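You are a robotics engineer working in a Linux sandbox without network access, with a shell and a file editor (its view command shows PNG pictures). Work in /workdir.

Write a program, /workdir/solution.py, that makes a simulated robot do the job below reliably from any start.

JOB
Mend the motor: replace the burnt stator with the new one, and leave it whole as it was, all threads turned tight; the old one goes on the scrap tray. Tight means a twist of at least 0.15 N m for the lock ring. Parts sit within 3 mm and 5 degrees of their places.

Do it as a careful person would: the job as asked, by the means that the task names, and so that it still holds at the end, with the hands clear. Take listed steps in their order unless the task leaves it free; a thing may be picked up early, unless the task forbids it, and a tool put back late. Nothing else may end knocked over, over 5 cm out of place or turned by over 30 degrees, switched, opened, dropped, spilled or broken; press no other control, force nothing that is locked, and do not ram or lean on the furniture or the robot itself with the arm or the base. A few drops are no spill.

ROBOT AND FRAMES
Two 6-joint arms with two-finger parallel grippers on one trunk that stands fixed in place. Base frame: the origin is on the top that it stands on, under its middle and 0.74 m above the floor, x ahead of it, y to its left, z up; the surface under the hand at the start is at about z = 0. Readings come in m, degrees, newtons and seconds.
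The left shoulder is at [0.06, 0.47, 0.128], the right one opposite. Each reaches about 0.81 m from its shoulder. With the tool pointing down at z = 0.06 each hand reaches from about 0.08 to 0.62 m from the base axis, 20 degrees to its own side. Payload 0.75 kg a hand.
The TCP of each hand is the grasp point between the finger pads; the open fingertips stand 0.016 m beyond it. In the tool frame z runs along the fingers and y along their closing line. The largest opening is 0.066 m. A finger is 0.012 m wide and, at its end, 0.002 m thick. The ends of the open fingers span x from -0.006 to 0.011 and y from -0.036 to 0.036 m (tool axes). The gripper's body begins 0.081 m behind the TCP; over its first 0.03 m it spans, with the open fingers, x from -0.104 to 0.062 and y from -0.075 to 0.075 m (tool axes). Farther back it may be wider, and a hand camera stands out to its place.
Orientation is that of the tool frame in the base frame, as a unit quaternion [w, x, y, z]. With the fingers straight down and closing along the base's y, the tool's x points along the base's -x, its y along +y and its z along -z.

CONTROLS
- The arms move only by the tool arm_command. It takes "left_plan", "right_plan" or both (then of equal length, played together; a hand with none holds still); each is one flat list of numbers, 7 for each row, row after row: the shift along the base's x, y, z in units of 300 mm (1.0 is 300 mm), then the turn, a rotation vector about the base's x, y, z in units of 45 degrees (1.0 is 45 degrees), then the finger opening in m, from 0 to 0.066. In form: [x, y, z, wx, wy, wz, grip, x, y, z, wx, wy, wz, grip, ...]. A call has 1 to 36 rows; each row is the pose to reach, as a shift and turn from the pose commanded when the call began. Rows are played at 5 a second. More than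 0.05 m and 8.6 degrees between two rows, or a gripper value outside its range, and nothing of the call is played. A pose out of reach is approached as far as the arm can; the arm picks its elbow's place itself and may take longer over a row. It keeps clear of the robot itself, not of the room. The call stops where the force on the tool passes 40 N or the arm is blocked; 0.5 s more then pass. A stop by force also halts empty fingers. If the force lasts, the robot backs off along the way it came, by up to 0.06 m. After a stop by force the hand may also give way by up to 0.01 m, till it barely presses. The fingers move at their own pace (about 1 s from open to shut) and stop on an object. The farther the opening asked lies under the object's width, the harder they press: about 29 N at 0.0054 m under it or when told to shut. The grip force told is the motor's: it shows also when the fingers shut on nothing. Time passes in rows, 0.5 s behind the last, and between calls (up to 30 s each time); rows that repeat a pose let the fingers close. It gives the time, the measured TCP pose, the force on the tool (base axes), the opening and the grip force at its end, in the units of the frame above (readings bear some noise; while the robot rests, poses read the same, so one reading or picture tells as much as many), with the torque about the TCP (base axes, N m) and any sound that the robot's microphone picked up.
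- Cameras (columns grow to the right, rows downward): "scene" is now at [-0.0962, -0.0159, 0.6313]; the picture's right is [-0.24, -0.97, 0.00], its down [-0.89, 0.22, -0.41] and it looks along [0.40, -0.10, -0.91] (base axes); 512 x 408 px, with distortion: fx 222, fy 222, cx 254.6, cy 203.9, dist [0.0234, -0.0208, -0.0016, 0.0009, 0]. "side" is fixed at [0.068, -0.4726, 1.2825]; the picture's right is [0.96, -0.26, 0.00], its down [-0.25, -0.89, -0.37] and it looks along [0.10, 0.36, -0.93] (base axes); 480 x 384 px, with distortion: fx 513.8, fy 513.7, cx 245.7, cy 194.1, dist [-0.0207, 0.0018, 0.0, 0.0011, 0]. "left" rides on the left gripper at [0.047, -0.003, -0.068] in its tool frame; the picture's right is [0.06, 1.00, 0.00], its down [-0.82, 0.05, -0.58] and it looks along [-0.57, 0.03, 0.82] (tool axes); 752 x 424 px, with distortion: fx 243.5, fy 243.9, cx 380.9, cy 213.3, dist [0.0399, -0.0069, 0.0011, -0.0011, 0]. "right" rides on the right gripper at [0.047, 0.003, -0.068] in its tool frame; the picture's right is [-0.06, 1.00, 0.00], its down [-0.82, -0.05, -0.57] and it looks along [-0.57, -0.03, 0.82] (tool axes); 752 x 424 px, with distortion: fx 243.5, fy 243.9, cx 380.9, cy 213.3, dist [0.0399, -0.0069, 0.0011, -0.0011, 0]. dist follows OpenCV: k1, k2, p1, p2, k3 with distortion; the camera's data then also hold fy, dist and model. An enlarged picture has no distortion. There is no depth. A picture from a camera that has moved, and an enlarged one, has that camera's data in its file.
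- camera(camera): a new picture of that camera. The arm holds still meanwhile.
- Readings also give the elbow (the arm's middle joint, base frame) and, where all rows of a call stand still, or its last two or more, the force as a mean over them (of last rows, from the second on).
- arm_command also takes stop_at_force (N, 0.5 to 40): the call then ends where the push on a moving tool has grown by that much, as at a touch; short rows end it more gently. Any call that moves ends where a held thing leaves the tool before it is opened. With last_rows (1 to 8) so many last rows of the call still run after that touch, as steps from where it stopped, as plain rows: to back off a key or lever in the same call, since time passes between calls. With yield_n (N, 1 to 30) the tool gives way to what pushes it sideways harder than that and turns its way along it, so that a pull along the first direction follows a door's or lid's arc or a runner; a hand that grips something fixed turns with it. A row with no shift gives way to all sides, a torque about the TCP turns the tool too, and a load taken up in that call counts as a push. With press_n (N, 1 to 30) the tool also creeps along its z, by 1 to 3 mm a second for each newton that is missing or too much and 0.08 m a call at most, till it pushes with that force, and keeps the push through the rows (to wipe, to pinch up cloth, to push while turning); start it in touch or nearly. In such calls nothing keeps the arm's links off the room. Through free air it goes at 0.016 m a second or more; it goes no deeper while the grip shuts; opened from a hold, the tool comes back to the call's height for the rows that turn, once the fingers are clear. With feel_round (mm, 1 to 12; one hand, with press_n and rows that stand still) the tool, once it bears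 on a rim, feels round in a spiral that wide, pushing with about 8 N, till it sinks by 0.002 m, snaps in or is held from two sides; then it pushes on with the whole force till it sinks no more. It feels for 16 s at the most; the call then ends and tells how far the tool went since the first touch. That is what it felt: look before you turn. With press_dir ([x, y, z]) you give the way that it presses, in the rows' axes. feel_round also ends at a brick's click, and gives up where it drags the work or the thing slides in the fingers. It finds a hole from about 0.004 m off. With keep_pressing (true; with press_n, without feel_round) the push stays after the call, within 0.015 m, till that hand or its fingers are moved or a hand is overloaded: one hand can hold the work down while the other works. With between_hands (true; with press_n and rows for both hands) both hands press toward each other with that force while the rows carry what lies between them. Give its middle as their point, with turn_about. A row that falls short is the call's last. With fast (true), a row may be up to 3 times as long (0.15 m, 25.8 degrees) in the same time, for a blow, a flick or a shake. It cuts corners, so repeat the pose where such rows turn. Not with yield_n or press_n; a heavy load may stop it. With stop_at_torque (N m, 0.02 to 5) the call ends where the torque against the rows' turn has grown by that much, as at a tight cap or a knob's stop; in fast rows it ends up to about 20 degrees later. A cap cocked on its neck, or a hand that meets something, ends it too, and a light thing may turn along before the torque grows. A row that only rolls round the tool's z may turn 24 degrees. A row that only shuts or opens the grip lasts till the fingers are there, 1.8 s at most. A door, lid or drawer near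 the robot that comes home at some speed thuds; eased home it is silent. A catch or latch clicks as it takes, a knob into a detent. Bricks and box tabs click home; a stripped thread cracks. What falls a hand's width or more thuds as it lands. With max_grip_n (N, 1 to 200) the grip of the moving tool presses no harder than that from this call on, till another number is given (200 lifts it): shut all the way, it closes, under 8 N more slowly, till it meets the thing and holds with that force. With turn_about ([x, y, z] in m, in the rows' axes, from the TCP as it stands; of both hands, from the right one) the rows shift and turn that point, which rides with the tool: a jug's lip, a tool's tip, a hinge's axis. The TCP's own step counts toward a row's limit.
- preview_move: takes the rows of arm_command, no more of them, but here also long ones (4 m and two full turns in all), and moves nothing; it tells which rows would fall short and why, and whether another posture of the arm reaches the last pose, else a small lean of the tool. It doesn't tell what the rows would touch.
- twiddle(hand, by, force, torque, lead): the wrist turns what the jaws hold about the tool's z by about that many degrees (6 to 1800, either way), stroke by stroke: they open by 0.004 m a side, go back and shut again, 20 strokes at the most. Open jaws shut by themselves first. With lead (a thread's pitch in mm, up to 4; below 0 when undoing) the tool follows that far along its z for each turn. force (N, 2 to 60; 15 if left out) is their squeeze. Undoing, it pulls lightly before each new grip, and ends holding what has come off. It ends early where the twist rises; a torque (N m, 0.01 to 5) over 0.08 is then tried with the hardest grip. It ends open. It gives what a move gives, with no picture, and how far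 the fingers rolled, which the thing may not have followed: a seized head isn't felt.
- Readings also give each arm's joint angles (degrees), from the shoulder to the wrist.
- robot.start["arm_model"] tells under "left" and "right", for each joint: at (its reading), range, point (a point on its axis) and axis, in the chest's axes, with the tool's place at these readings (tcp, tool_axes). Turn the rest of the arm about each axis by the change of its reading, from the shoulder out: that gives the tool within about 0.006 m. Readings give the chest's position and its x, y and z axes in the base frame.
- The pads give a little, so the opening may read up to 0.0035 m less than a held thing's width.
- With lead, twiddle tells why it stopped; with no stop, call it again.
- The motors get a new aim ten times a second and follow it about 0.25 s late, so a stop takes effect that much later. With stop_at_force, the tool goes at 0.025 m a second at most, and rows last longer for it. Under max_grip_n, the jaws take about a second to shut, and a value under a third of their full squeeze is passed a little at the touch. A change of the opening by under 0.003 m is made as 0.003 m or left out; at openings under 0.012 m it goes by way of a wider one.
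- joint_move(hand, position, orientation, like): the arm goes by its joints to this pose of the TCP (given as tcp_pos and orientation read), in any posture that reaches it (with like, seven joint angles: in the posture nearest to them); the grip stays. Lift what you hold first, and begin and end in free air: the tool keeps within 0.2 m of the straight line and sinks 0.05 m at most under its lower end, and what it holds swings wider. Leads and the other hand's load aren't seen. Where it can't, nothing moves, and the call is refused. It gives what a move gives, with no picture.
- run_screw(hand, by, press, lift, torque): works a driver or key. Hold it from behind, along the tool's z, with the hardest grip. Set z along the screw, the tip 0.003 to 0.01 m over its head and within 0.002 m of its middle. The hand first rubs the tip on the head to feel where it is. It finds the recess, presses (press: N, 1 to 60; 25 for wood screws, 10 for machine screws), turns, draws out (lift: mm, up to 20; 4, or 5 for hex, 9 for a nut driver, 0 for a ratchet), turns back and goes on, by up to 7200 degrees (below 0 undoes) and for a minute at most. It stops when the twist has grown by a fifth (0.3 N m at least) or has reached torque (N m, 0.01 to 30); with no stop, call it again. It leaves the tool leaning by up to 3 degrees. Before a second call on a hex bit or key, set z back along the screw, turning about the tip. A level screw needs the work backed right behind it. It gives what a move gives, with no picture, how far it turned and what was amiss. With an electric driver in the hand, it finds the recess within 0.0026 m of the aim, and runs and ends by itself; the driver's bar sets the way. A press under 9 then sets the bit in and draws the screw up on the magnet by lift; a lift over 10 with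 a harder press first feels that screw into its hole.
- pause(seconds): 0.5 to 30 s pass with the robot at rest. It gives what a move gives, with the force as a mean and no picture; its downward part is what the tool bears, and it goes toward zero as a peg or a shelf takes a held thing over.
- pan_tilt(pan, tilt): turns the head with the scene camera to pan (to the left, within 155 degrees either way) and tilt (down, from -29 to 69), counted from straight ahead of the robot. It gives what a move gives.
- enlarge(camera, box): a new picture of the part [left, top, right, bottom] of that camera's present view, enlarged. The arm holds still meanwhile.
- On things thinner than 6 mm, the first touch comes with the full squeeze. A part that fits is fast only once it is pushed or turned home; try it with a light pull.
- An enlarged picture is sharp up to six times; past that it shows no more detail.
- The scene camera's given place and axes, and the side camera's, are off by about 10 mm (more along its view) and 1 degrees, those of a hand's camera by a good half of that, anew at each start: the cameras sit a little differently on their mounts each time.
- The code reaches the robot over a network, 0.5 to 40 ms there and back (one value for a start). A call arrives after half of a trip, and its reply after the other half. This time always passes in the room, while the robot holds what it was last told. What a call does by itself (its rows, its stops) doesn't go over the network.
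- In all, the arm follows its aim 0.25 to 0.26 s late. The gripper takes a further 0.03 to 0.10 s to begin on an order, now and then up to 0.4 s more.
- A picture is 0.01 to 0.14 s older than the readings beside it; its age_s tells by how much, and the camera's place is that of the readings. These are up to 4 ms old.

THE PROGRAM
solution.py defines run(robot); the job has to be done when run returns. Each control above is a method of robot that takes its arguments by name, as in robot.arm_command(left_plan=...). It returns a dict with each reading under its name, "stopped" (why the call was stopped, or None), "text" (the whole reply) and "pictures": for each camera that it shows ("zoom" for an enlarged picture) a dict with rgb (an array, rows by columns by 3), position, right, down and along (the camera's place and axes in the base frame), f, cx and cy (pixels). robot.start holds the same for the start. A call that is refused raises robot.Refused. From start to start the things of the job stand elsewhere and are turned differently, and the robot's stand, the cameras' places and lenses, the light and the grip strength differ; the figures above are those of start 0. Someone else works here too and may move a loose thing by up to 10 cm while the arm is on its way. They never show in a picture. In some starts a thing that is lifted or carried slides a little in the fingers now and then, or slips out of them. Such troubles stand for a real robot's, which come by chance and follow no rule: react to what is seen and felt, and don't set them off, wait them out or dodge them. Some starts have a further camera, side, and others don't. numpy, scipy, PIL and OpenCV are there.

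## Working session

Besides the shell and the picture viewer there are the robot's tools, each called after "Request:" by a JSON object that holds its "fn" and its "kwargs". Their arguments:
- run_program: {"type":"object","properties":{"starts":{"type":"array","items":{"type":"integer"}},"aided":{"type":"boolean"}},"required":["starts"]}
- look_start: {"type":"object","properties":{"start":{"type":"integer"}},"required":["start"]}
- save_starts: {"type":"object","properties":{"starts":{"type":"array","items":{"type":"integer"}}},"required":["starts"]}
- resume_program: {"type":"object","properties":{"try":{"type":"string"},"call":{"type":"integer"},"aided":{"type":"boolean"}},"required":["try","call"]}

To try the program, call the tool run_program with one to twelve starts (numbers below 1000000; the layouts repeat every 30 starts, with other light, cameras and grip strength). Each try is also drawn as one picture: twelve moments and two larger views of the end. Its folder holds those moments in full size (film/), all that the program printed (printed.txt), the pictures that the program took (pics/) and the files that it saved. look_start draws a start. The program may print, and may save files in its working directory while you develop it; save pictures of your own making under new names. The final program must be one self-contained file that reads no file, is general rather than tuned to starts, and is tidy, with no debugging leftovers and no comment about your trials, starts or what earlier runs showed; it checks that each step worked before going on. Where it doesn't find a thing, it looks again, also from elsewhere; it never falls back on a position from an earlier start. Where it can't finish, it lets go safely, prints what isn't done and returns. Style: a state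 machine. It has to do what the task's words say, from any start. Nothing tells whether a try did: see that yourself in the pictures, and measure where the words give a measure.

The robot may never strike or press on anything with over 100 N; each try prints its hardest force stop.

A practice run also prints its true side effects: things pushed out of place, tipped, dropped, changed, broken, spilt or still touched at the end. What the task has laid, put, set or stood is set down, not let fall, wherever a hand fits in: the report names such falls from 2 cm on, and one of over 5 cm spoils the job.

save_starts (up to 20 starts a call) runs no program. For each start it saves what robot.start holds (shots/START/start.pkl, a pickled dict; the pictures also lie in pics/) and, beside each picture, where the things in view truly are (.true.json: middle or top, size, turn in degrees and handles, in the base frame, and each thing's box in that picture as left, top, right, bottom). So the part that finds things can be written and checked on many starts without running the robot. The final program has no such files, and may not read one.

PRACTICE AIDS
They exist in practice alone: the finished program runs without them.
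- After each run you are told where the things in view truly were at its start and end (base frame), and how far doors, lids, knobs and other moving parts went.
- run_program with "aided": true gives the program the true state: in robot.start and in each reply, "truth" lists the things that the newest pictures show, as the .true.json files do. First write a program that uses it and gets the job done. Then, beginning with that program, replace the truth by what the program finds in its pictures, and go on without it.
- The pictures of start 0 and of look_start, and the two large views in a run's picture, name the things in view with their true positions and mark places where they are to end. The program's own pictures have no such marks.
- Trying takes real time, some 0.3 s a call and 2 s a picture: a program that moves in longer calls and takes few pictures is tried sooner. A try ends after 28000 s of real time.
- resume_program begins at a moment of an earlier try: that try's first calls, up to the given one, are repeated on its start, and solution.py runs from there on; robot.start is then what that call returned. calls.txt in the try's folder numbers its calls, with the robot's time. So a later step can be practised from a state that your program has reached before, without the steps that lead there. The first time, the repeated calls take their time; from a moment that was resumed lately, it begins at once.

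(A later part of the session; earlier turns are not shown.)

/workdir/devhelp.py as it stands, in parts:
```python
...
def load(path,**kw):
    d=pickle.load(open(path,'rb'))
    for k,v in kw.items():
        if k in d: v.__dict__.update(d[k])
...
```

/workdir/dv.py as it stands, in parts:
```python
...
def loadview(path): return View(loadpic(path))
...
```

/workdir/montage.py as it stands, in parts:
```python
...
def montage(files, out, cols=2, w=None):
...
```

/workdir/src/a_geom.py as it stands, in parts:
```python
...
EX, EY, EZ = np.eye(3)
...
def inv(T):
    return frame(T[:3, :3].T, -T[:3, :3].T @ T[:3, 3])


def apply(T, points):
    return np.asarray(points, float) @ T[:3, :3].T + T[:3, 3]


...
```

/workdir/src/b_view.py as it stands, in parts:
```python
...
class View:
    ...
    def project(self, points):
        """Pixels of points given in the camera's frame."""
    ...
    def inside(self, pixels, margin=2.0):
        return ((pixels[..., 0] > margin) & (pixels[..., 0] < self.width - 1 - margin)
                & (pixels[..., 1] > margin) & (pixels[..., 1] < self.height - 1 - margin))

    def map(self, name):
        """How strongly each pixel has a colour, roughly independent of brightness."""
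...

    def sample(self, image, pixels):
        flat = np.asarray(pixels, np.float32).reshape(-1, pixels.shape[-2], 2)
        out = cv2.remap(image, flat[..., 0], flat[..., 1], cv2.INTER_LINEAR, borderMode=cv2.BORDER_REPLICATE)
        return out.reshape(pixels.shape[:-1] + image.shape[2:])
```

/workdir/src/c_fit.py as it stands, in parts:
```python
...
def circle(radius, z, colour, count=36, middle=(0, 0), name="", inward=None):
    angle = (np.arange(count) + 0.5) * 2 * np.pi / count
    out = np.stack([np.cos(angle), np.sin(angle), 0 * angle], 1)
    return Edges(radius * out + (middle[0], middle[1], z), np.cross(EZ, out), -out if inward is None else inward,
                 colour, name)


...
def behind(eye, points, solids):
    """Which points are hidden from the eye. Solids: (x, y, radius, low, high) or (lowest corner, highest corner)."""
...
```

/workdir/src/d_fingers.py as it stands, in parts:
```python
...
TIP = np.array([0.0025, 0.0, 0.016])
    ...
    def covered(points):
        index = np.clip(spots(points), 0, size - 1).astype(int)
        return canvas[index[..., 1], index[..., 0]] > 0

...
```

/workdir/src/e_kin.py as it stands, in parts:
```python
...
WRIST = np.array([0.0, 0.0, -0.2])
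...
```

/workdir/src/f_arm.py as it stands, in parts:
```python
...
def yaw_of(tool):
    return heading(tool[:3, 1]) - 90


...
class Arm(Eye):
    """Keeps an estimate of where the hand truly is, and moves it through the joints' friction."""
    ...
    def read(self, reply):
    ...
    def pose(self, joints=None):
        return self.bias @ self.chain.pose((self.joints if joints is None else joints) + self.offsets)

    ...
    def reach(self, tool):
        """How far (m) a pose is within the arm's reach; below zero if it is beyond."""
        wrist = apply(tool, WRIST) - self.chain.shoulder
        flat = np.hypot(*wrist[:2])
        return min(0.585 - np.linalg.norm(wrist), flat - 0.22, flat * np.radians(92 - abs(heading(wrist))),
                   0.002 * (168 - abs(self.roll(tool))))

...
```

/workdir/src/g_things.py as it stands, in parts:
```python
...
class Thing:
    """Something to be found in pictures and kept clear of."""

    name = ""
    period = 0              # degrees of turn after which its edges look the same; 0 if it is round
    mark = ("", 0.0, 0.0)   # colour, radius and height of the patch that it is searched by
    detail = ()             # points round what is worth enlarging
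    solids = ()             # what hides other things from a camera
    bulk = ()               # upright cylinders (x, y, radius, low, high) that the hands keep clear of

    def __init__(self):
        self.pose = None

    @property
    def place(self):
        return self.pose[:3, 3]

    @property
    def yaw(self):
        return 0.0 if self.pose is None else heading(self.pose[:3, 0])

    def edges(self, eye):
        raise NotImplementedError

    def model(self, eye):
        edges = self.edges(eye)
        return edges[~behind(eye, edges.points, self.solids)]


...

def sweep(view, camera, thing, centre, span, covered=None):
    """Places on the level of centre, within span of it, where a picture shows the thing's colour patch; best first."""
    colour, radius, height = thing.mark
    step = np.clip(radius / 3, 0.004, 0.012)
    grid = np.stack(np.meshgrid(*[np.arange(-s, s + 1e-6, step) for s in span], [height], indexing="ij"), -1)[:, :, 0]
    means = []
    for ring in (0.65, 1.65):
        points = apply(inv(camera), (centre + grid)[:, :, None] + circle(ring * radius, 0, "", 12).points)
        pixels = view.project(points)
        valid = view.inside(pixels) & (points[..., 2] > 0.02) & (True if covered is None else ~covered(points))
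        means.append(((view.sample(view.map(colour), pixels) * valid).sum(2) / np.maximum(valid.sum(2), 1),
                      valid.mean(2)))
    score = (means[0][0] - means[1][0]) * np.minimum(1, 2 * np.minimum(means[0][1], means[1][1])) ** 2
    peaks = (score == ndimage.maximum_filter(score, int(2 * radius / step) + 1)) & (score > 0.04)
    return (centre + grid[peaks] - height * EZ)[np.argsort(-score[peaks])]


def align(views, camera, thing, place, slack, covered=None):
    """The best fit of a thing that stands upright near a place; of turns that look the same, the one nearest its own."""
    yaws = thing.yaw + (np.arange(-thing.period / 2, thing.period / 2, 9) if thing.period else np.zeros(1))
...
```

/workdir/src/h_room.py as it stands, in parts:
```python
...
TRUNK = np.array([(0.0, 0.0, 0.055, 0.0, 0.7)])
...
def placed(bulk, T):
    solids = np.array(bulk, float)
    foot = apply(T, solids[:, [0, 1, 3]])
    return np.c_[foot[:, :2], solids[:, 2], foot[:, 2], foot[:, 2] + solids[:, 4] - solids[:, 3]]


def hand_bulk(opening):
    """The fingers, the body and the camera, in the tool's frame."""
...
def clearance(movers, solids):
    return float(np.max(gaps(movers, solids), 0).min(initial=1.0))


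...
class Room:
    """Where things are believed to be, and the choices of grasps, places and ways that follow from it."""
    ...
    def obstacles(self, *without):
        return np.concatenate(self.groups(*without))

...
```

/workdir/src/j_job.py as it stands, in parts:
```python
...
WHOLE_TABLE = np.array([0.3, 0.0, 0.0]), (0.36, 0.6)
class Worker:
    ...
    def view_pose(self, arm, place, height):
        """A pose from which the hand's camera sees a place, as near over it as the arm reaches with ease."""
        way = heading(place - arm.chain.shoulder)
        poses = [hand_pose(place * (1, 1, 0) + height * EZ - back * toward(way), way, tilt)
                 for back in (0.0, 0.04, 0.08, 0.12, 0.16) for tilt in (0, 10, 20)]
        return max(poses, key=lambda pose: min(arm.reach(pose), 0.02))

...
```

```bash
cd /workdir && cat harness.py dv.py montage.py; ls runs | tail -20; ls runs/027_start1 runs/027_start1/pics; cat shots/1/pics/000_scene.true.json
```

```text
# ================= development harness
import pickle, io, time, glob, os, traceback
np.set_printoptions(precision=4, suppress=True, linewidth=200)
H=dict(robot=None,calls=0,truth={},fits=[])
class Counting:
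    def __init__(s,robot): s.r=robot; s.start=robot.start; s.Refused=robot.Refused
    def __getattr__(s,name):
        def f(**kw):
            H['calls']+=1; r=getattr(s.r,name)(**kw)
            if isinstance(r.get('truth'),list):
                for t in r['truth']:
                    if 'centre' in t: H['truth'][t['name']]=t
            if 'time' in r: H['t']=r['time']
            for l in r.get('text','').split('\n'):
                if l.startswith(('heard','stopped')) or 'out of reach' in l: print(f"      [{H['calls']}] {l[:200]}")
            return r
        return f
class Pk(pickle.Pickler):
    def persistent_id(s,o):
        if o is H['robot']: return 'robot'
        if isinstance(o,type) and globals().get(o.__name__) is o: return o.__name__
class Unpk(pickle.Unpickler):
    def persistent_load(s,p): return H['robot'] if p=='robot' else globals()[p]
def keep(job,tag):
    rep=[a.reply for a in job.arms]; tr=job.trouble; job.trouble=None
    for a in job.arms: a.reply={}
    Pk(open(f"job_{H['calls']}_{tag}.pkl",'wb')).dump((job,tr and (str(tr),getattr(tr,'thing',None)))); job.trouble=tr
    for a,r in zip(job.arms,rep): a.reply=r
def mm(v): return (np.asarray(v)*1000).round(1)
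def brief(a):
    T=a.pose(); s=f"{a.name[0]} tip={mm(a.tip())} roll={a.roll(T):.0f} lean={np.degrees(rotvec(turn(EZ,-yaw_of(T))@T@inv(DOWN)))[:2].round(1)} F={a.force} w={a.opening}"
    if a.held: s+=f' part={mm(a.held.place)} lean {lean(a.held.pose):.1f} yaw {a.held.yaw:.1f}'
    return s
def spy(cls,name,after,before=None):
    orig=getattr(cls,name)
    def f(*a,**k):
        pre=before(*a,**k) if before else None
        H['fits']=[] if cls is Sight else H['fits']
        r=orig(*a,**k); s=after(pre,r,*a,**k)
        if s: print(f"  [{H['calls']}] {name}: {s}")
        return r
    setattr(cls,name,f)
_refine=refine
def refine(views,model,*a,**k):
    f=_refine(views,model,*a,**k); H['fits'].append(f); H['views']=views; return f
def shares(): return f"{max([f.share() for f in H['fits'][-3:]],default=0):.2f}/{len(H['fits'])}"
REC=[]
def rec(tag,eye,thing,pre):
    if H.get('record') and 'views' in H:
        REC.append(dict(tag=tag,call=H['calls'],hand=eye.name,thing=type(thing).__name__,pre=pre,pose=thing.pose,cam=eye.camera(),tic=getattr(eye,'tool_in_camera',None),opening=getattr(eye,'opening',0),
            room={type(t).__name__:t.pose for t in H['job'].room.things()}))
        pickle.dump(REC,open('rec.pkl','wb'))
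def th(t): return f'{t.name} '+('-' if t.pose is None else f'{mm(t.place)} yaw {t.yaw:.1f}')
def cp(t): return None if t.pose is None else t.pose.copy()
def mv(p,t): return '' if p is None else f'moved {mm(t.place-p[:3,3])}'
spy(Sight,'search',lambda p,r,s,eye,v,t,*a,**k:(rec('search',eye,t,p),f'{eye.name} {bool(r)} {shares()} {th(t)} {mv(p,t)}')[1],lambda s,eye,v,t,*a,**k:cp(t))
spy(Sight,'locate',lambda p,r,s,a,t,*x:(rec('locate',a,t,p),f'{r} {shares()} {th(t)} {mv(p,t)}')[1],lambda s,a,t,*x:cp(t))
spy(Sight,'fingers',lambda p,r,s,a:f'{a.name} {shares()} {mm(difference(a.tool_in_camera,p)[:3])}',lambda s,a:a.tool_in_camera)
spy(Sight,'stand',lambda p,r,s,a,*x:(rec('stand',a,s.room.stand,p),f"{H['fits'][-1].share():.2f}/{len(H['fits'])} corr {mm(difference(a.pose(),p)[:3])} {np.degrees(difference(a.pose(),p)[3:]).round(1)} {th(s.room.stand)}")[1],lambda s,a,*x:a.pose())
spy(Sight,'hold',lambda p,r,s,a,*x:(rec('hold',a,a.held,p),f"{shares()} {mm(difference(a.hold,p)[:3])} {np.degrees(difference(a.hold,p)[3:]).round(1)} {brief(a)}")[1],lambda s,a,*x:a.hold)
spy(Worker,'fly',lambda p,r,s,a,g:f'miss {mm(a.miss(g)[:3])} '+brief(a))
spy(Worker,'grip',lambda p,r,s,a,part,side,tilt:f'tilt {tilt} hold {mm(apply(a.hold,part.grip*EZ)-TIP)} '+brief(a))
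spy(Worker,'release',lambda p,r,s,a,h:p,lambda s,a,h:brief(a))
def trace(a): H['trace'].append(f"{a.held.place[2]*1000:.1f}:{a.force[2]:.0f}" if a.held else '')
_play=Arm.play
def play(a,*x,**k):
    r=_play(a,*x,**k)
    if H.get('mode')=='feel' and a.held: H['trace'].append(f"{a.held.place[2]*1000:.1f}:{a.force[2]:.0f}")
    if H.get('mode')=='enter' and a.held: e=mm(a.held.place-H['job'].room.stand.place-a.held.entry*EZ); H['trace'].append(f"({e[0]},{e[1]},{e[2]}){a.force[2]:.0f}")
    return r
Arm.play=play
def begin(m):
    def f(*a,**k): H['mode']=m; H['trace']=[]
    return f
def end(p,r,*a,**k): H['mode']=None; return f'{r} '+' '.join(H['trace'])
spy(Arm,'feel',end,begin('feel')); spy(Worker,'enter',end,begin('enter'))
_twist=Worker.twist
def twist(s,a,start,angles,l):
    r=_twist(s,a,start,angles,l); print(f"{angles[-1]:.0f}:{a.torque[2]:.2f}/{r*1000:.1f}",end=' '); return r
Worker.twist=twist
def run(robot):
    R=H['robot']=Counting(robot); H['record']=True
    if RESUME:
        job,tr=Unpk(open(glob.glob(f'/workdir/runs/{RESUME[0]}/job_{RESUME[1]}_*.pkl')[0],'rb')).load(); H['calls']=RESUME[1]
        if tr: job.trouble=Lost(tr[1]) if tr[1] else Trouble(tr[0])
    else: job=Job(R)
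    H['job']=job; t0=time.time()
    if 'custom' in globals(): return custom(job)
    while job.state is not State.END and job.state.name!=STOP and job.attempts<MAXTRY:
        print(f"== {job.state.name} call {H['calls']} t={H.get('t')} real {time.time()-t0:.0f}s cpu {time.process_time():.0f}s"); job.advance(); keep(job,job.state.name)
    print(f"== {job.state.name} call {H['calls']} t={H.get('t')} real {time.time()-t0:.0f}s cpu {time.process_time():.0f}s")
    for t in job.room.things(): print('  believed',th(t))
import json, pickle, glob, sys, os
import numpy as np, cv2
np.set_printoptions(precision=4, suppress=True, linewidth=170)
for f in sorted(glob.glob('/workdir/src/*.py')):
    exec(compile(open(f).read(),f,'exec'))
from montage import montage
def loadpic(path):
    d=json.load(open(path[:-4]+'.json')); d['rgb']=cv2.imread(path)[...,::-1].copy(); return d
def loadview(path): return View(loadpic(path))
def quatT(p,q): return frame(Rotation.from_quat([q[1],q[2],q[3],q[0]]).as_matrix(),p)
def bgr(v): return np.ascontiguousarray(v.rgb[...,::-1]).astype(np.uint8)
def crop(v,box,k=4,grid=10):
    x0,y0,x1,y1=box; im=cv2.resize(bgr(v)[y0:y1,x0:x1],None,fx=k,fy=k,interpolation=cv2.INTER_CUBIC)
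    for x in range(-(-x0//grid)*grid,x1,grid): cv2.putText(im,str(x),(int((x-x0+.5)*k),10),0,0.3,(0,0,255)); cv2.line(im,(int((x-x0+.5)*k),0),(int((x-x0+.5)*k),5),(0,0,255))
    for y in range(-(-y0//grid)*grid,y1,grid): cv2.putText(im,str(y),(6,int((y-y0+.5)*k)),0,0.3,(0,0,255)); cv2.line(im,(0,int((y-y0+.5)*k)),(5,int((y-y0+.5)*k)),(0,0,255))
    return im
def overlay(view, edges, T, im=None, k=1, col=(255,0,255), covered=None):
    if im is None: im=cv2.resize(bgr(view),None,fx=k,fy=k,interpolation=cv2.INTER_CUBIC)
    edges=in_sight(view,edges,T,covered)
    if len(edges):
        for p in view.project(apply(T,edges.points)):
            cv2.circle(im,tuple(int(round(((x+.5)*k-.5)*8)) for x in p),10,col,-1,cv2.LINE_AA,3)
    return im
from scipy.optimize import least_squares
def bundle(obs, make, p0, free, rounds=(5,3,3), verbose=True):
    """obs: list of dict(views,T,cov); make(p)->model(eye)."""
    p=dict(p0)
    for reach in rounds:
        data=[]
        for o in obs:
            eye=inv(o['T'])[:3,3]; mk=o.get('make',make)
            e=mk(p)(eye); e.idx=np.arange(len(e))
            for v in o['views']:
                part=in_sight(v,e,o['T'],o.get('cov'))
                if len(part)==0: continue
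                at,n,cl=find_edges(v,part,o['T'],max(2.5,reach*.001*v.focal[0]))
                data.append((o,eye,v,part.idx,at,n,cl,len(e),part.name))
        def res(pp,Ts):
            out=[]
            for o,eye,v,idx,at,n,cl,N,_ in data:
                e=o.get('make',make)(pp)(eye)
                if len(e)!=N: out.append(None); continue
                out.append(((v.project(apply(Ts[id(o)],e.points[idx]))-at)*n).sum(1))
            return out
        Ts={id(o):o['T'] for o in obs}
        r0=res(p,Ts); off=np.cumsum([0]+[len(r) for r in r0]); J=np.zeros((off[-1],len(free)+6*len(obs)))
        for k,name in enumerate(free):
            pp=dict(p); pp[name]+=1e-7
            for i,r in enumerate(res(pp,Ts)):
                if r is not None: J[off[i]:off[i+1],k]=(r-r0[i])/1e-7
        oi={id(o):i for i,o in enumerate(obs)}
        for k in range(6):
            for i,r in enumerate(res(p,{a:nudge(T,1e-6*np.eye(6)[k]) for a,T in Ts.items()})):
                J[off[i]:off[i+1],len(free)+6*oi[id(data[i][0])]+k]=(r-r0[i])/1e-6
        r=np.concatenate(r0); cl=np.concatenate([d[6] for d in data]); x=np.zeros(J.shape[1])
        reg=np.r_[np.full(len(free),1/.003**2),np.concatenate([1/np.array(o.get('sig',[.02]*3+[.1]*3))**2 for o in obs])]
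        for s in (3,2,1.2,.8,.8):
            w=cl/(1+((r+J@x)/s)**2)**2
            H=J.T@(J*w[:,None])+np.diag(reg); x=-np.linalg.solve(H,J.T@(w*r))
        for k,name in enumerate(free): p[name]+=x[k]
        for i,o in enumerate(obs): o['T']=nudge(o['T'],x[len(free)+6*i:][:6])
    sd=np.sqrt(np.diag(np.linalg.inv(H))); rr=r+J@x; names=np.concatenate([d[8] for d in data])
    if verbose:
        print({n:f'{p[n]*1000:.2f}+-{sd[k]*1000:.2f}' for k,n in enumerate(free)})
        print({str(n):(round(float(((np.abs(rr)<1.5)&(cl>.3))[names==n].mean()),2),round(float(np.median(np.abs(rr[names==n]))),2)) for n in np.unique(names)})
    return p
def loadlog(run):
    L=pickle.load(open(run+'/log.pkl','rb')); fs=[f for f in sorted(glob.glob(run+'/pics/*.png')) if '/000_' not in f]
    assert len(fs)==len(L),(len(fs),len(L))
    for l,f in zip(L,fs): l['view']=loadview(f); l['file']=f
    return L
def loadrec(run):
    L=pickle.load(open(run+'/rec.pkl','rb'))
    for l in L:
        vs=[]
        for d in l['views']:
            v=View.__new__(View); v.__dict__=dict(d); v.rgb=d['rgb'].astype(np.float32); v.height,v.width=v.rgb.shape[:2]; v.maps={}; vs.append(v)
        l['views']=vs
    return L
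import sys, cv2, numpy as np
def montage(files, out, cols=2, w=None):
    ims=[cv2.imread(f) if isinstance(f,str) else f for f in files]
    if w: ims=[cv2.resize(i,(w,int(i.shape[0]*w/i.shape[1])),interpolation=cv2.INTER_AREA if i.shape[1]>w else cv2.INTER_CUBIC) for i in ims]
    H=max(i.shape[0] for i in ims); W=max(i.shape[1] for i in ims)
    rows=(len(ims)+cols-1)//cols
    M=np.zeros((rows*H,cols*W,3),np.uint8)
    for k,i in enumerate(ims):
        r,c=divmod(k,cols); M[r*H:r*H+i.shape[0],c*W:c*W+i.shape[1]]=i
        if isinstance(files[k],str):
            cv2.putText(M,'/'.join(files[k].split('/')[-3::2]),(c*W+3,r*H+12),0,0.4,(0,255,255),1)
    cv2.imwrite(out,M)
if __name__=='__main__':
    out=sys.argv[1]; cols=int(sys.argv[2]); w=int(sys.argv[3]) or None
    montage(sys.argv[4:],out,cols,w)
011_start19
012_start19
013_start19
014_start19
015_start19
016_start19
017_start19
018_start19
019_start19
020_start19
021_start19
022_start19
022_start2
023_start19
024_start19
025_start19
026_start19
027_start1
027_start10
027_start6
runs/027_start1:
calls.txt
film
film.png
job_32_RECOVER.pkl
pics
printed.txt
rec.pkl
solution.py

runs/027_start1/pics:
000_left.json
000_left.png
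000_right.json
000_right.png
000_scene.json
000_scene.png
000_side.json
000_side.png
005_scene.json
005_scene.png
006_left.json
006_left.png
007_zoom.json
007_zoom.png
008_right.json
008_right.png
009_zoom.json
009_zoom.png
010_zoom.json
010_zoom.png
011_zoom.json
011_zoom.png
012_zoom.json
012_zoom.png
013_zoom.json
013_zoom.png
016_scene.json
016_scene.png
017_zoom.json
017_zoom.png
018_zoom.json
018_zoom.png
019_zoom.json
019_zoom.png
020_zoom.json
020_zoom.png
023_scene.json
023_scene.png
024_zoom.json
024_zoom.png
025_zoom.json
025_zoom.png
026_zoom.json
026_zoom.png
027_zoom.json
027_zoom.png
030_scene.json
030_scene.png
031_zoom.json
031_zoom.png
032_zoom.json
032_zoom.png
033_zoom.json
033_zoom.png
034_zoom.json
034_zoom.png
{"time_s": 0.0, "things": [{"name": "thrust stand", "centre": [0.255, -0.013, 0.043], "size": [0.172, 0.172, 0.086], "yaw": -128.0, "tilt": 0, "foot_top_z": [0.0, 0.086], "box": [175, 191, 262, 267]}, {"name": "new stator", "centre": [0.308, 0.231, 0.012], "size": [0.031, 0.031, 0.015], "yaw": -76.0, "tilt": 0, "foot_top_z": [0.004, 0.019], "box": [118, 221, 132, 233]}, {"name": "lock ring", "centre": [0.255, -0.013, 0.08], "size": [0.024, 0.024, 0.009], "yaw": -128.0, "tilt": 0, "foot_top_z": [0.076, 0.085]}, {"name": "propeller rotor", "centre": [0.255, -0.013, 0.087], "size": [0.178, 0.038, 0.053], "yaw": -128.0, "tilt": 0, "foot_top_z": [0.06, 0.113], "box": [184, 196, 250, 223]}, {"name": "wire guard", "centre": [0.255, -0.013, 0.085], "size": [0.207, 0.207, 0.146], "yaw": -128.0, "tilt": 0, "foot_top_z": [0.012, 0.158], "box": [171, 172, 260, 259]}, {"name": "burnt stator", "centre": [0.255, -0.013, 0.069], "size": [0.031, 0.031, 0.015], "yaw": -128.0, "tilt": 0, "foot_top_z": [0.061, 0.076]}, {"name": "scrap tray", "top": [0.297, -0.264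, 0.004], "size": [0.11, 0.11], "yaw": -81.0}, {"name": "scrap tray", "centre": [0.297, -0.264, 0.014], "size": [0.12, 0.12, 0.028], "yaw": -81.0, "tilt": 0, "foot_top_z": [0.0, 0.028], "box": [275, 170, 332, 220]}, {"name": "spares tray", "centre": [0.308, 0.231, 0.007], "size": [0.11, 0.11, 0.013], "yaw": -76.0, "tilt": 0, "foot_top_z": [0.0, 0.013], "box": [100, 204, 153, 254]}, {"name": "motor leaflet", "centre": [0.544, 0.068, 0.133], "size": [0.42, 0.193, 0.265], "yaw": -86.0, "tilt": 0, "foot_top_z": [0.0, 0.265], "box": [71, 52, 251, 194]}]}
```

```bash
cd /workdir && python3 montage.py v/a.png 2 768 runs/027_start1/pics/005_scene.png runs/027_start6/pics/005_scene.png runs/027_start10/pics/005_scene.png runs/027_start1/pics/010_zoom.png; cat runs/027_start1/printed.txt | head -40; cat runs/027_start1/pics/005_scene.json runs/027_start1/pics/010_zoom.json
```

```text
  [1] fly: miss [ 0.5 -0.8 -1.6] l tip=[369.5 471.  266.2] roll=-1 lean=[-1.1  0.3] F=[ 6.2 -0.5  3.3] w=0.0659
  [2] fly: miss [-0.4  0.1 -2.5] r tip=[ 370.8 -469.9  252.5] roll=0 lean=[0.9 0.2] F=[6.5 0.7 2.5] w=0.0659
  [6] fingers: left 0.71/3 [ 2.4 -2.  -0.8]
  [8] fingers: right 0.98/3 [ 0.9 -2.1 -2.5]
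  [12] search: scene False 0.08/132 thrust stand - 
  [18] search: scene False 0.08/132 thrust stand - 
  [24] search: scene False 0.08/132 thrust stand - 
  [30] search: scene False 0.09/132 thrust stand - 
      [32] right hand out of reach, approached as far as the arm can: row 28 (row 28: the arm would meet the robot's body; short by 0.012 m and 1.0 degrees)
Trying to find the things: the right arm was stopped: right hand out of reach, approached as far as the arm can.
Traceback (most recent call last):
  File "solution.py", line 1827, in run
    if 'custom' in globals(): return custom(job)
                                     ~~~~~~^^^^^
  File "solution.py", line 1836, in custom
    job.anchor(a)
    ~~~~~~~~~~^^^
  File "solution.py", line 1388, in anchor
    self.travel(arm, self.view_pose(arm, self.room.stand.place, 0.21))
                                         ^^^^^^^^^^^^^^^^^^^^^
  File "solution.py", line 771, in place
    return self.pose[:3, 3]
           ~~~~~~~~~^^^^^^^
TypeError: 'NoneType' object is not subscriptable
{"position": [-0.0831, -0.0001, 0.6411], "right": [-0.0015, -1.0, 0.0], "down": [-0.848, 0.0013, -0.53], "along": [0.53, -0.0008, -0.848], "f": 258.6, "cx": 254.6, "cy": 203.9, "fy": 258.5, "dist": [0.0234, -0.0208, -0.0016, 0.0009, 0], "model": "radial", "age_s": 0.023}{"position": [-0.0831, -0.0001, 0.6411], "right": [-0.0014, -1.0, 0.0], "down": [-0.848, 0.0012, -0.53], "along": [0.53, -0.0007, -0.848], "f": 974.0, "cx": -286.7, "cy": 48.1, "age_s": 0.028}
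```

View /workdir/v/a.png

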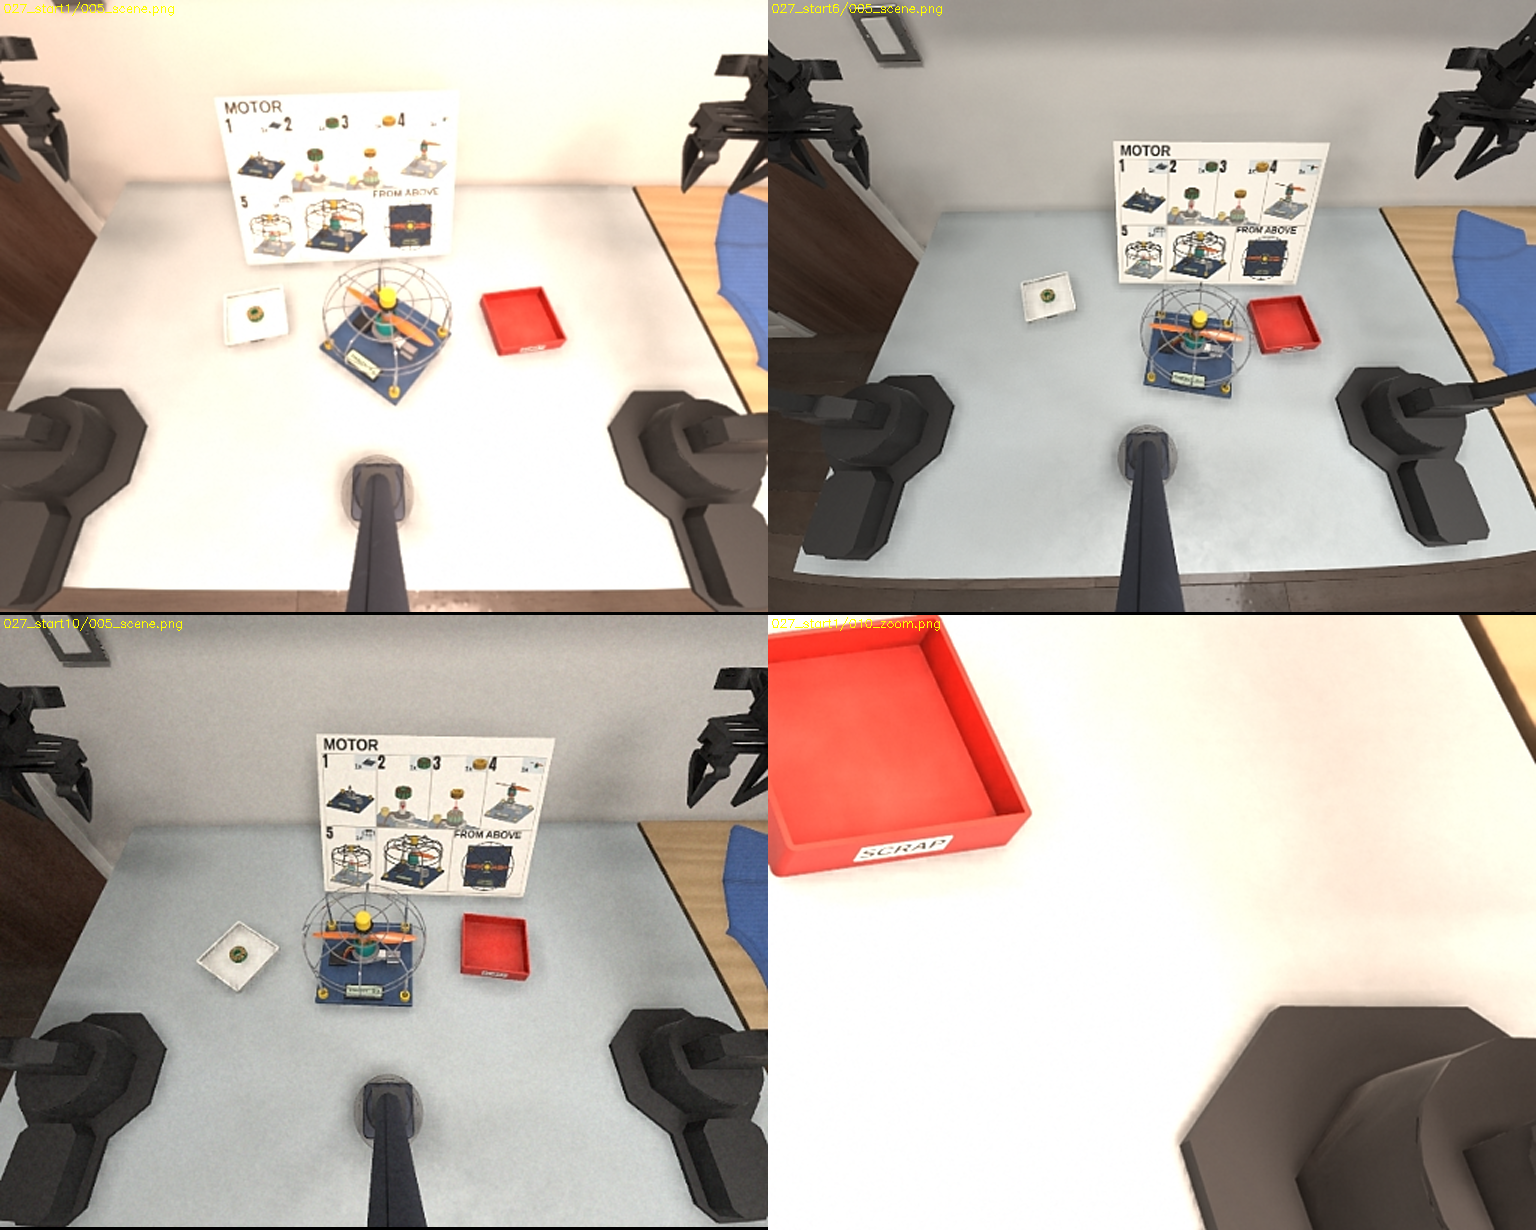

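```bash
cd /workdir && python3 - <<'E'
import re
s=open('src/b_view.py').read()
old=s[s.index('    def sample(self'):]
new='''    def sample(self, image, pixels):
        flat = np.asarray(pixels, np.float32).reshape(-1, 2)
        rows = np.resize(flat, (len(flat) // 1024 + 1, 1024, 2))
        out = cv2.remap(image, rows, None, cv2.INTER_LINEAR, borderMode=cv2.BORDER_REPLICATE)
        return out.reshape(-1, *image.shape[2:])[:len(flat)].reshape(pixels.shape[:-1] + image.shape[2:])
'''
open('src/b_view.py','w').write(s.replace(old,new))
E
cat > t_sweep.py <<'E'
from dv import *
room=Room([np.array([.06,.47,.128]),np.array([.06,-.47,.128])])
for n in (1,6,10):
    v=loadview(f'runs/027_start{n}/pics/005_scene.png')
    tr={t['name']:t for t in json.load(open(f'shots/{n}/pics/000_scene.true.json'))['things']}
    for th in (room.stand,room.scrap,room.new):
        P=sweep(v,v.pose,th,*WHOLE_TABLE)[:6]
        tk=behind(v.pose[:3,3],P+th.mark[2]*EZ,room.obstacles(th))
        print(n,th.name,tr[th.name]['centre'],[(p[:2].round(3).tolist(),bool(t)) for p,t in zip(P,tk)])
E
python3 t_sweep.py
```

```text
1 thrust stand [0.255, -0.013, 0.043] [([0.216, 0.024], True), ([0.36, -0.144], True), ([0.216, -0.12], True), ([0.18, -0.348], False), ([0.468, -0.276], True), ([0.144, -0.216], False)]
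1 scrap tray [0.297, -0.264, 0.014] [([0.3, -0.276], True), ([0.54, -0.06], True), ([0.276, -0.072], True), ([0.276, 0.0], True), ([0.36, 0.024], True), ([-0.012, 0.0], True)]
1 new stator [0.308, 0.231, 0.012] [([0.266, -0.044], True), ([0.322, -0.014], True), ([0.297, 0.241], True), ([0.256, -0.116], True), ([0.521, -0.09], True), ([0.521, -0.039], True)]
6 thrust stand [0.204, -0.094, 0.043] [([0.156, -0.072], True), ([0.456, -0.276], True), ([0.168, -0.384], False), ([0.528, -0.552], False), ([0.108, -0.564], True), ([0.036, 0.48], True)]
6 scrap tray [0.262, -0.297, 0.014] [([0.288, -0.3], True), ([0.288, -0.036], True), ([0.084, -0.444], True), ([0.396, 0.6], False), ([0.48, -0.288], True), ([0.288, 0.6], False)]
6 new stator [0.347, 0.223, 0.012] [([0.277, -0.11], True), ([0.256, -0.044], True), ([0.236, -0.156], True), ([0.532, -0.131], True), ([0.455, -0.274], True), ([0.455, -0.304], True)]
10 thrust stand [0.26, 0.037, 0.043] [([0.204, -0.06], True), ([0.348, -0.108], True), ([0.444, -0.228], True), ([0.12, -0.228], False), ([0.42, 0.144], True), ([0.072, -0.48], True)]
10 scrap tray [0.287, -0.206, 0.014] [([0.276, -0.204], True), ([0.312, 0.096], True), ([0.264, 0.6], False), ([0.06, -0.444], True), ([0.336, -0.6], False), ([0.372, 0.6], False)]
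10 new stator [0.275, 0.28, 0.012] [([0.312, 0.037], True), ([0.277, -0.014], True), ([0.287, 0.099], True), ([0.526, -0.07], True), ([0.45, -0.233], True), ([0.169, 0.104], True)]
```

```bash
cd /workdir && cat > t_maps.py <<'E'
from dv import *
ims=[]
for n in (1,6,10):
    v=loadview(f'runs/027_start{n}/pics/005_scene.png')
    for c in ('blue','red','coil'):
        m=v.map(c); im=cv2.applyColorMap(np.clip((m+0.6)/1.6*255,0,255).astype(np.uint8),cv2.COLORMAP_JET); cv2.putText(im,f'{n} {c}',(5,20),0,0.6,(255,255,255),2); ims.append(im)
montage(ims,'v/a.png',3,512)
E
python3 t_maps.py; sed -n '/^def sweep/,/^def align/p' old/v3/g_things.py 2>/dev/null || ls old/v3
```

```text
def sweep(view, camera, thing, centre, span, covered=None, count=4):
    """Places on the level of centre, within span of it, where a picture shows the thing's colour patch."""
    colour, radius, height = thing.mark
    step = np.clip(radius / 3, 0.004, 0.012)
    grid = np.stack(np.meshgrid(*[np.arange(-s, s + 1e-6, step) for s in span], [height], indexing="ij"), -1)[:, :, 0]
    means = []
    for ring in (0.65, 1.65):
        points = apply(inv(camera), (centre + grid)[:, :, None] + circle(ring * radius, 0, "", 12).points)
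        pixels = view.project(points)
        valid = view.inside(pixels) & (points[..., 2] > 0.02) & (True if covered is None else ~covered(points))
        means.append(((view.sample(view.map(colour), pixels) * valid).sum(2) / np.maximum(valid.sum(2), 1),
                      valid.mean(2)))
    score = (means[0][0] - means[1][0]) * np.minimum(1, 2 * np.minimum(means[0][1], means[1][1])) ** 2
    peaks = (score == ndimage.maximum_filter(score, int(2 * radius / step) + 1)) & (score > max(0.04, score.max() / 4))
    return (centre + grid[peaks] - height * EZ)[np.argsort(-score[peaks])[:count]]


def align(views, camera, thing, place, yaw, slack, covered=None):
```

View /workdir/v/a.png

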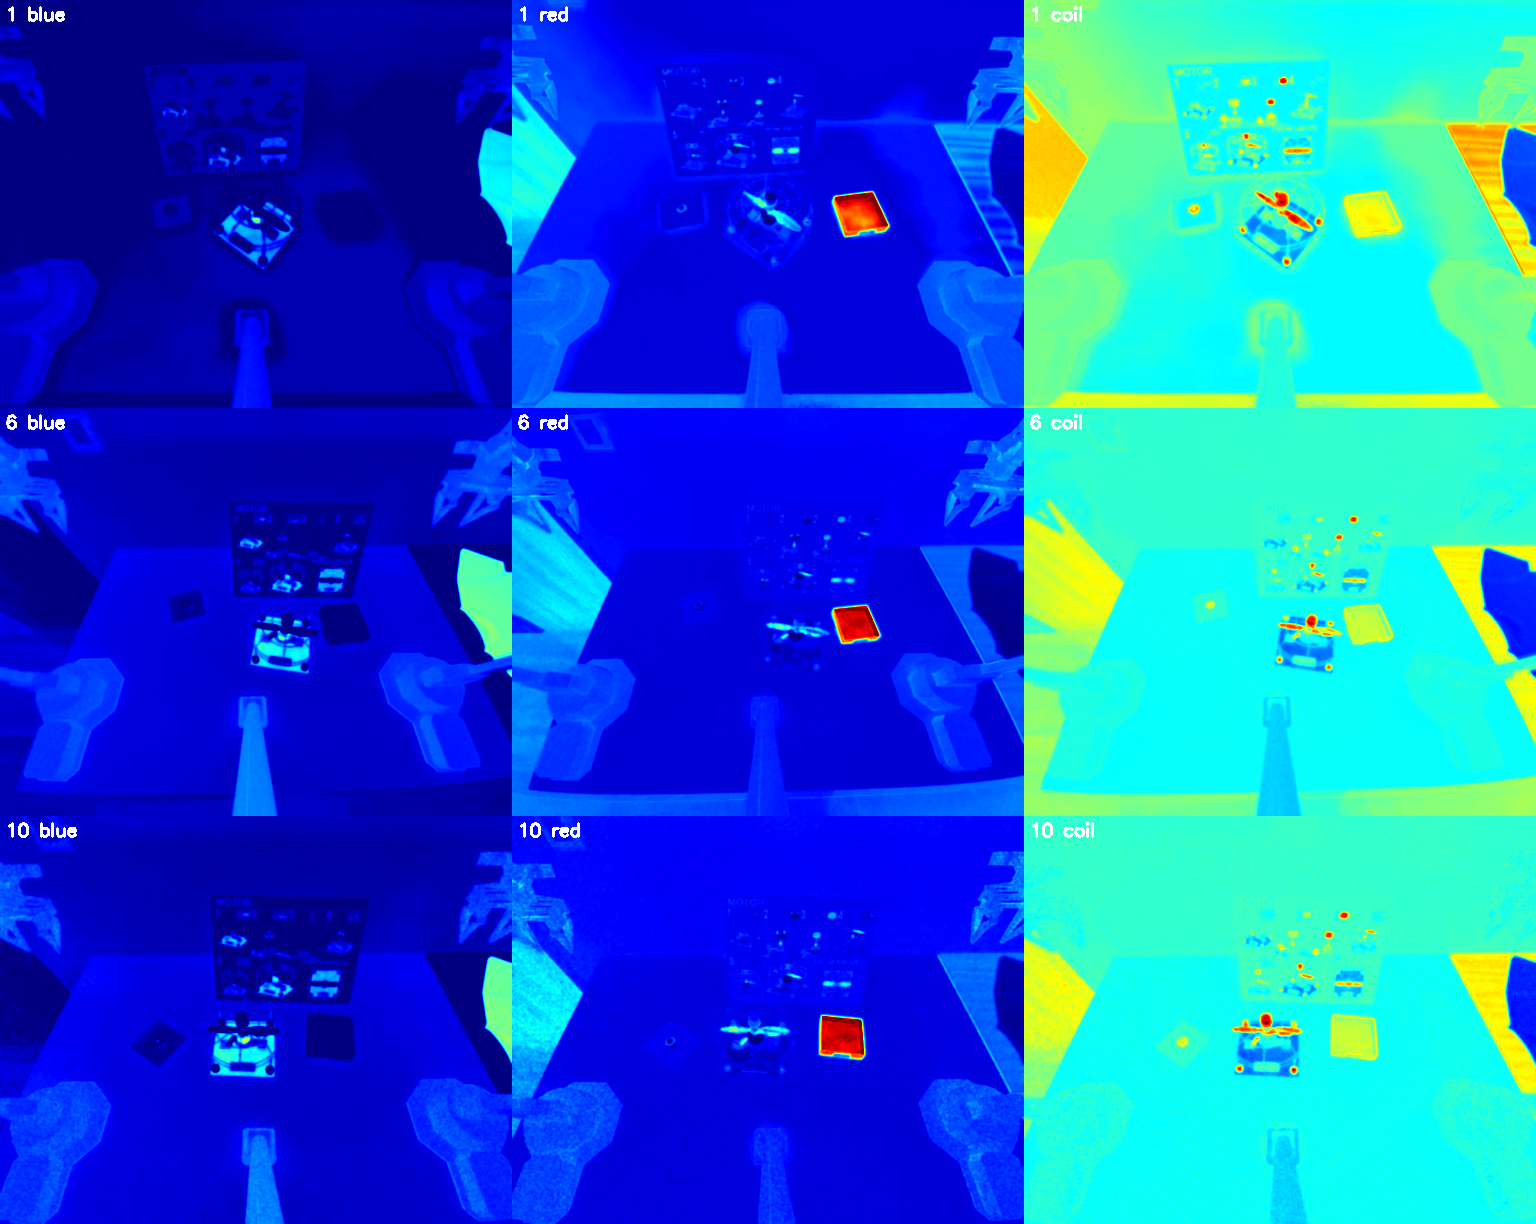

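```bash
cd /workdir && python3 - <<'E'
s=open('src/g_things.py').read()
old=s[s.index('def sweep('):s.index('def align(')]
new='''def sweep(view, camera, thing, centre, span, covered=None):
    """Places on the level of centre, within span of it, where a picture shows the thing's colour patch; best first."""
    colour, radius, height = thing.mark
    image = np.maximum(view.map(colour), np.median(view.map(colour)))
    step = np.clip(radius / 3, 0.004, 0.012)
    grid = np.stack(np.meshgrid(*[np.arange(-s, s + 1e-6, step) for s in span], [height], indexing="ij"), -1)[:, :, 0]
    means = []
    for spots in (circle(0.45 * radius, 0, "", 7) + circle(0.8 * radius, 0, "", 13), circle(1.65 * radius, 0, "", 16)):
        points = apply(inv(camera), (centre + grid)[:, :, None] + spots.points)
        pixels = view.project(points)
        valid = view.inside(pixels) & (points[..., 2] > 0.02) & (True if covered is None else ~covered(points))
        means.append(((view.sample(image, pixels) * valid).sum(2) / np.maximum(valid.sum(2), 1), valid.mean(2)))
    score = (means[0][0] - means[1][0]) * np.minimum(1, 2 * np.minimum(means[0][1], means[1][1])) ** 2
    peaks = (score == ndimage.maximum_filter(score, int(2 * radius / step) + 1)) & (score > thing.vivid)
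    sweep.scores=np.sort(score[peaks])[::-1]
    return (centre + grid[peaks] - height * EZ)[np.argsort(-score[peaks])]


'''
s=s.replace(old,new)
s=s.replace('''    detail = ()             # points''','''    vivid = 0.04            # by how much that patch stands out, at the least
    detail = ()             # points''')
open('src/g_things.py','w').write(s)
E
cat > t_sweep.py <<'E'
from dv import *
room=Room([np.array([.06,.47,.128]),np.array([.06,-.47,.128])])
for n,f in [(n,f'runs/027_start{n}/pics/005_scene.png') for n in (1,6,10)]+[(n,f'shots/{n}/pics/000_scene.png') for n in range(20)]:
    v=loadview(f)
    tr={t['name']:t for t in json.load(open(f'shots/{n}/pics/000_scene.true.json'))['things']}
    out=f'{n:2d} '
    for th in (room.stand,room.scrap,room.new):
        if th.name not in tr: out+=' | -'; continue
        P=sweep(v,v.pose,th,*WHOLE_TABLE); d=np.linalg.norm(P[:,:2]-tr[th.name]['centre'][:2],axis=1); k=d.argmin()
        oth=np.delete(sweep.scores,k)
        out+=f' | {th.name[:6]} rank {k} err {d[k]*1000:.0f} score {sweep.scores[k]:.2f} other {oth.max(initial=0):.2f}'
    print(out)
E
python3 t_sweep.py
```

```text
 1  | thrust rank 0 err 30 score 0.20 other 0.09 | scrap  rank 0 err 9 score 1.26 other 0.15 | new st rank 2 err 15 score 0.34 other 0.45
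 6  | thrust rank 0 err 46 score 0.26 other 0.13 | scrap  rank 0 err 14 score 1.33 other 0.13 | new st rank 5 err 19 score 0.23 other 0.57
10  | thrust rank 0 err 44 score 0.28 other 0.13 | scrap  rank 0 err 25 score 1.36 other 0.14 | new st rank 4 err 36 score 0.27 other 0.69
 0  | thrust rank 0 err 19 score 0.25 other 0.13 | scrap  rank 0 err 32 score 1.28 other 0.12 | new st rank 5 err 24 score 0.24 other 0.50
 1  | thrust rank 0 err 30 score 0.19 other 0.07 | scrap  rank 0 err 9 score 1.25 other 0.12 | new st rank 2 err 17 score 0.34 other 0.46
 2  | thrust rank 0 err 8 score 0.32 other 0.19 | scrap  rank 0 err 25 score 1.36 other 0.13 | new st rank 4 err 21 score 0.26 other 0.57
 3  | thrust rank 0 err 19 score 0.25 other 0.15 | scrap  rank 0 err 28 score 1.30 other 0.11 | new st rank 2 err 14 score 0.30 other 0.45
 4  | thrust rank 0 err 19 score 0.25 other 0.14 | scrap  rank 0 err 16 score 1.31 other 0.20 | new st rank 3 err 8 score 0.27 other 0.54
 5  | thrust rank 0 err 14 score 0.25 other 0.14 | scrap  rank 0 err 26 score 1.32 other 0.19 | new st rank 4 err 12 score 0.28 other 0.72
 6  | thrust rank 0 err 16 score 0.27 other 0.14 | scrap  rank 0 err 14 score 1.33 other 0.13 | new st rank 4 err 19 score 0.26 other 0.56
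 7  | thrust rank 0 err 12 score 0.24 other 0.14 | scrap  rank 0 err 7 score 1.29 other 0.14 | new st rank 4 err 4 score 0.26 other 0.72
 8  | thrust rank 0 err 52 score 0.29 other 0.14 | scrap  rank 0 err 26 score 1.31 other 0.23 | new st rank 3 err 11 score 0.25 other 0.52
 9  | thrust rank 0 err 19 score 0.29 other 0.14 | scrap  rank 0 err 17 score 1.32 other 0.25 | new st rank 4 err 4 score 0.23 other 0.57
10  | thrust rank 0 err 44 score 0.30 other 0.17 | scrap  rank 0 err 25 score 1.32 other 0.14 | new st rank 5 err 39 score 0.25 other 0.58
11  | thrust rank 0 err 19 score 0.29 other 0.14 | scrap  rank 0 err 23 score 1.29 other 0.13 | new st rank 7 err 1 score 0.24 other 0.47
12  | thrust rank 0 err 17 score 0.25 other 0.14 | scrap  rank 0 err 27 score 1.25 other 0.13 | new st rank 4 err 12 score 0.28 other 0.39
13  | thrust rank 0 err 8 score 0.29 other 0.13 | scrap  rank 0 err 19 score 1.30 other 0.22 | new st rank 3 err 14 score 0.25 other 0.59
14  | thrust rank 0 err 1 score 0.26 other 0.14 | scrap  rank 0 err 28 score 1.27 other 0.13 | new st rank 7 err 12 score 0.19 other 0.58
15  | thrust rank 0 err 38 score 0.29 other 0.12 | scrap  rank 0 err 34 score 1.31 other 0.15 | new st rank 4 err 5 score 0.26 other 0.57
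16  | thrust rank 0 err 11 score 0.27 other 0.14 | scrap  rank 0 err 12 score 1.26 other 0.18 | new st rank 4 err 16 score 0.26 other 0.61
17  | thrust rank 0 err 29 score 0.30 other 0.15 | scrap  rank 0 err 17 score 1.27 other 0.21 | new st rank 4 err 8 score 0.28 other 0.49
18  | thrust rank 0 err 20 score 0.31 other 0.14 | scrap  rank 0 err 27 score 1.30 other 0.14 | new st rank 6 err 13 score 0.24 other 0.51
19  | thrust rank 0 err 47 score 0.27 other 0.12 | scrap  rank 0 err 25 score 1.30 other 0.27 | new st rank 4 err 4 score 0.26 other 0.63
```

```bash
cd /workdir && tail -8 runs/027_start1/calls.txt | cut -c1-400; cat > t_x.py <<'E'
from dv import *
st=pickle.load(open('shots/1/start.pkl','rb'))
class R: start=st
a=Arm(R,'right')
class W: pass
for place in (np.array([.15,0,0]),np.array([.15,-.2,0])):
    p=Worker.view_pose(None,a,place,.2); print(apply(p,TIP),apply(p,WRIST),yaw_of(p),a.reach(p),clearance(placed(hand_bulk(.066),p),TRUNK))
print(st['text'][:3000])
E
python3 t_x.py
```

```text
25 33.9 s pan_tilt
26 33.9 s camera
27 33.9 s enlarge
28 35.6 s enlarge
29 37.2 s enlarge
30 39.1 s enlarge
31 41.0 s arm_command
32 47.2 s arm_command
[0.15 0.   0.2 ] [0.1505 0.0025 0.416 ] 79.20030182523976 0.024639675147019258 0.015439171881819251
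[ 0.15 -0.2   0.2 ] [ 0.1508 -0.1976  0.416 ] 71.62496397783462 0.06676994339887568 0.07828186766046874
time: 0.0
left_tcp_pos: [0.2742, 0.0927, 0.2805]
left_orientation: [-0.005, 0.003, 1.0, 0.009]
left_ft_force: [0.0, 0.2, 0.5]
left_torque: [-0.04, 0.0, 0.0]
left_grip_width: 0.0659
left_grip_force: 0.3
left_joint angles: [60.4, 18.4, 0.0, 54.9, 0.0, 108.0, 60.1]
left_elbow: [0.1339, 0.339, 0.394]
right_tcp_pos: [0.316, -0.1567, 0.2485]
right_orientation: [-0.007, -0.003, 1.0, -0.008]
right_ft_force: [0.2, 0.4, -0.4]
right_torque: [-0.01, -0.04, 0.0]
right_grip_width: 0.0659
right_grip_force: 0.0
right_joint angles: [50.7, 10.0, 0.0, 73.3, 0.1, 97.9, 50.4]
right_elbow: [0.13, -0.384, 0.4132]
chest position: [0.0002, 0.0002, 0.1281]
chest axes: [[1.0, 0.0004, 0.0], [-0.0004, 1.0, 0.0], [0.0, 0.0, 1.0]]
head pan, tilt: [-14.1, 58.8]
```

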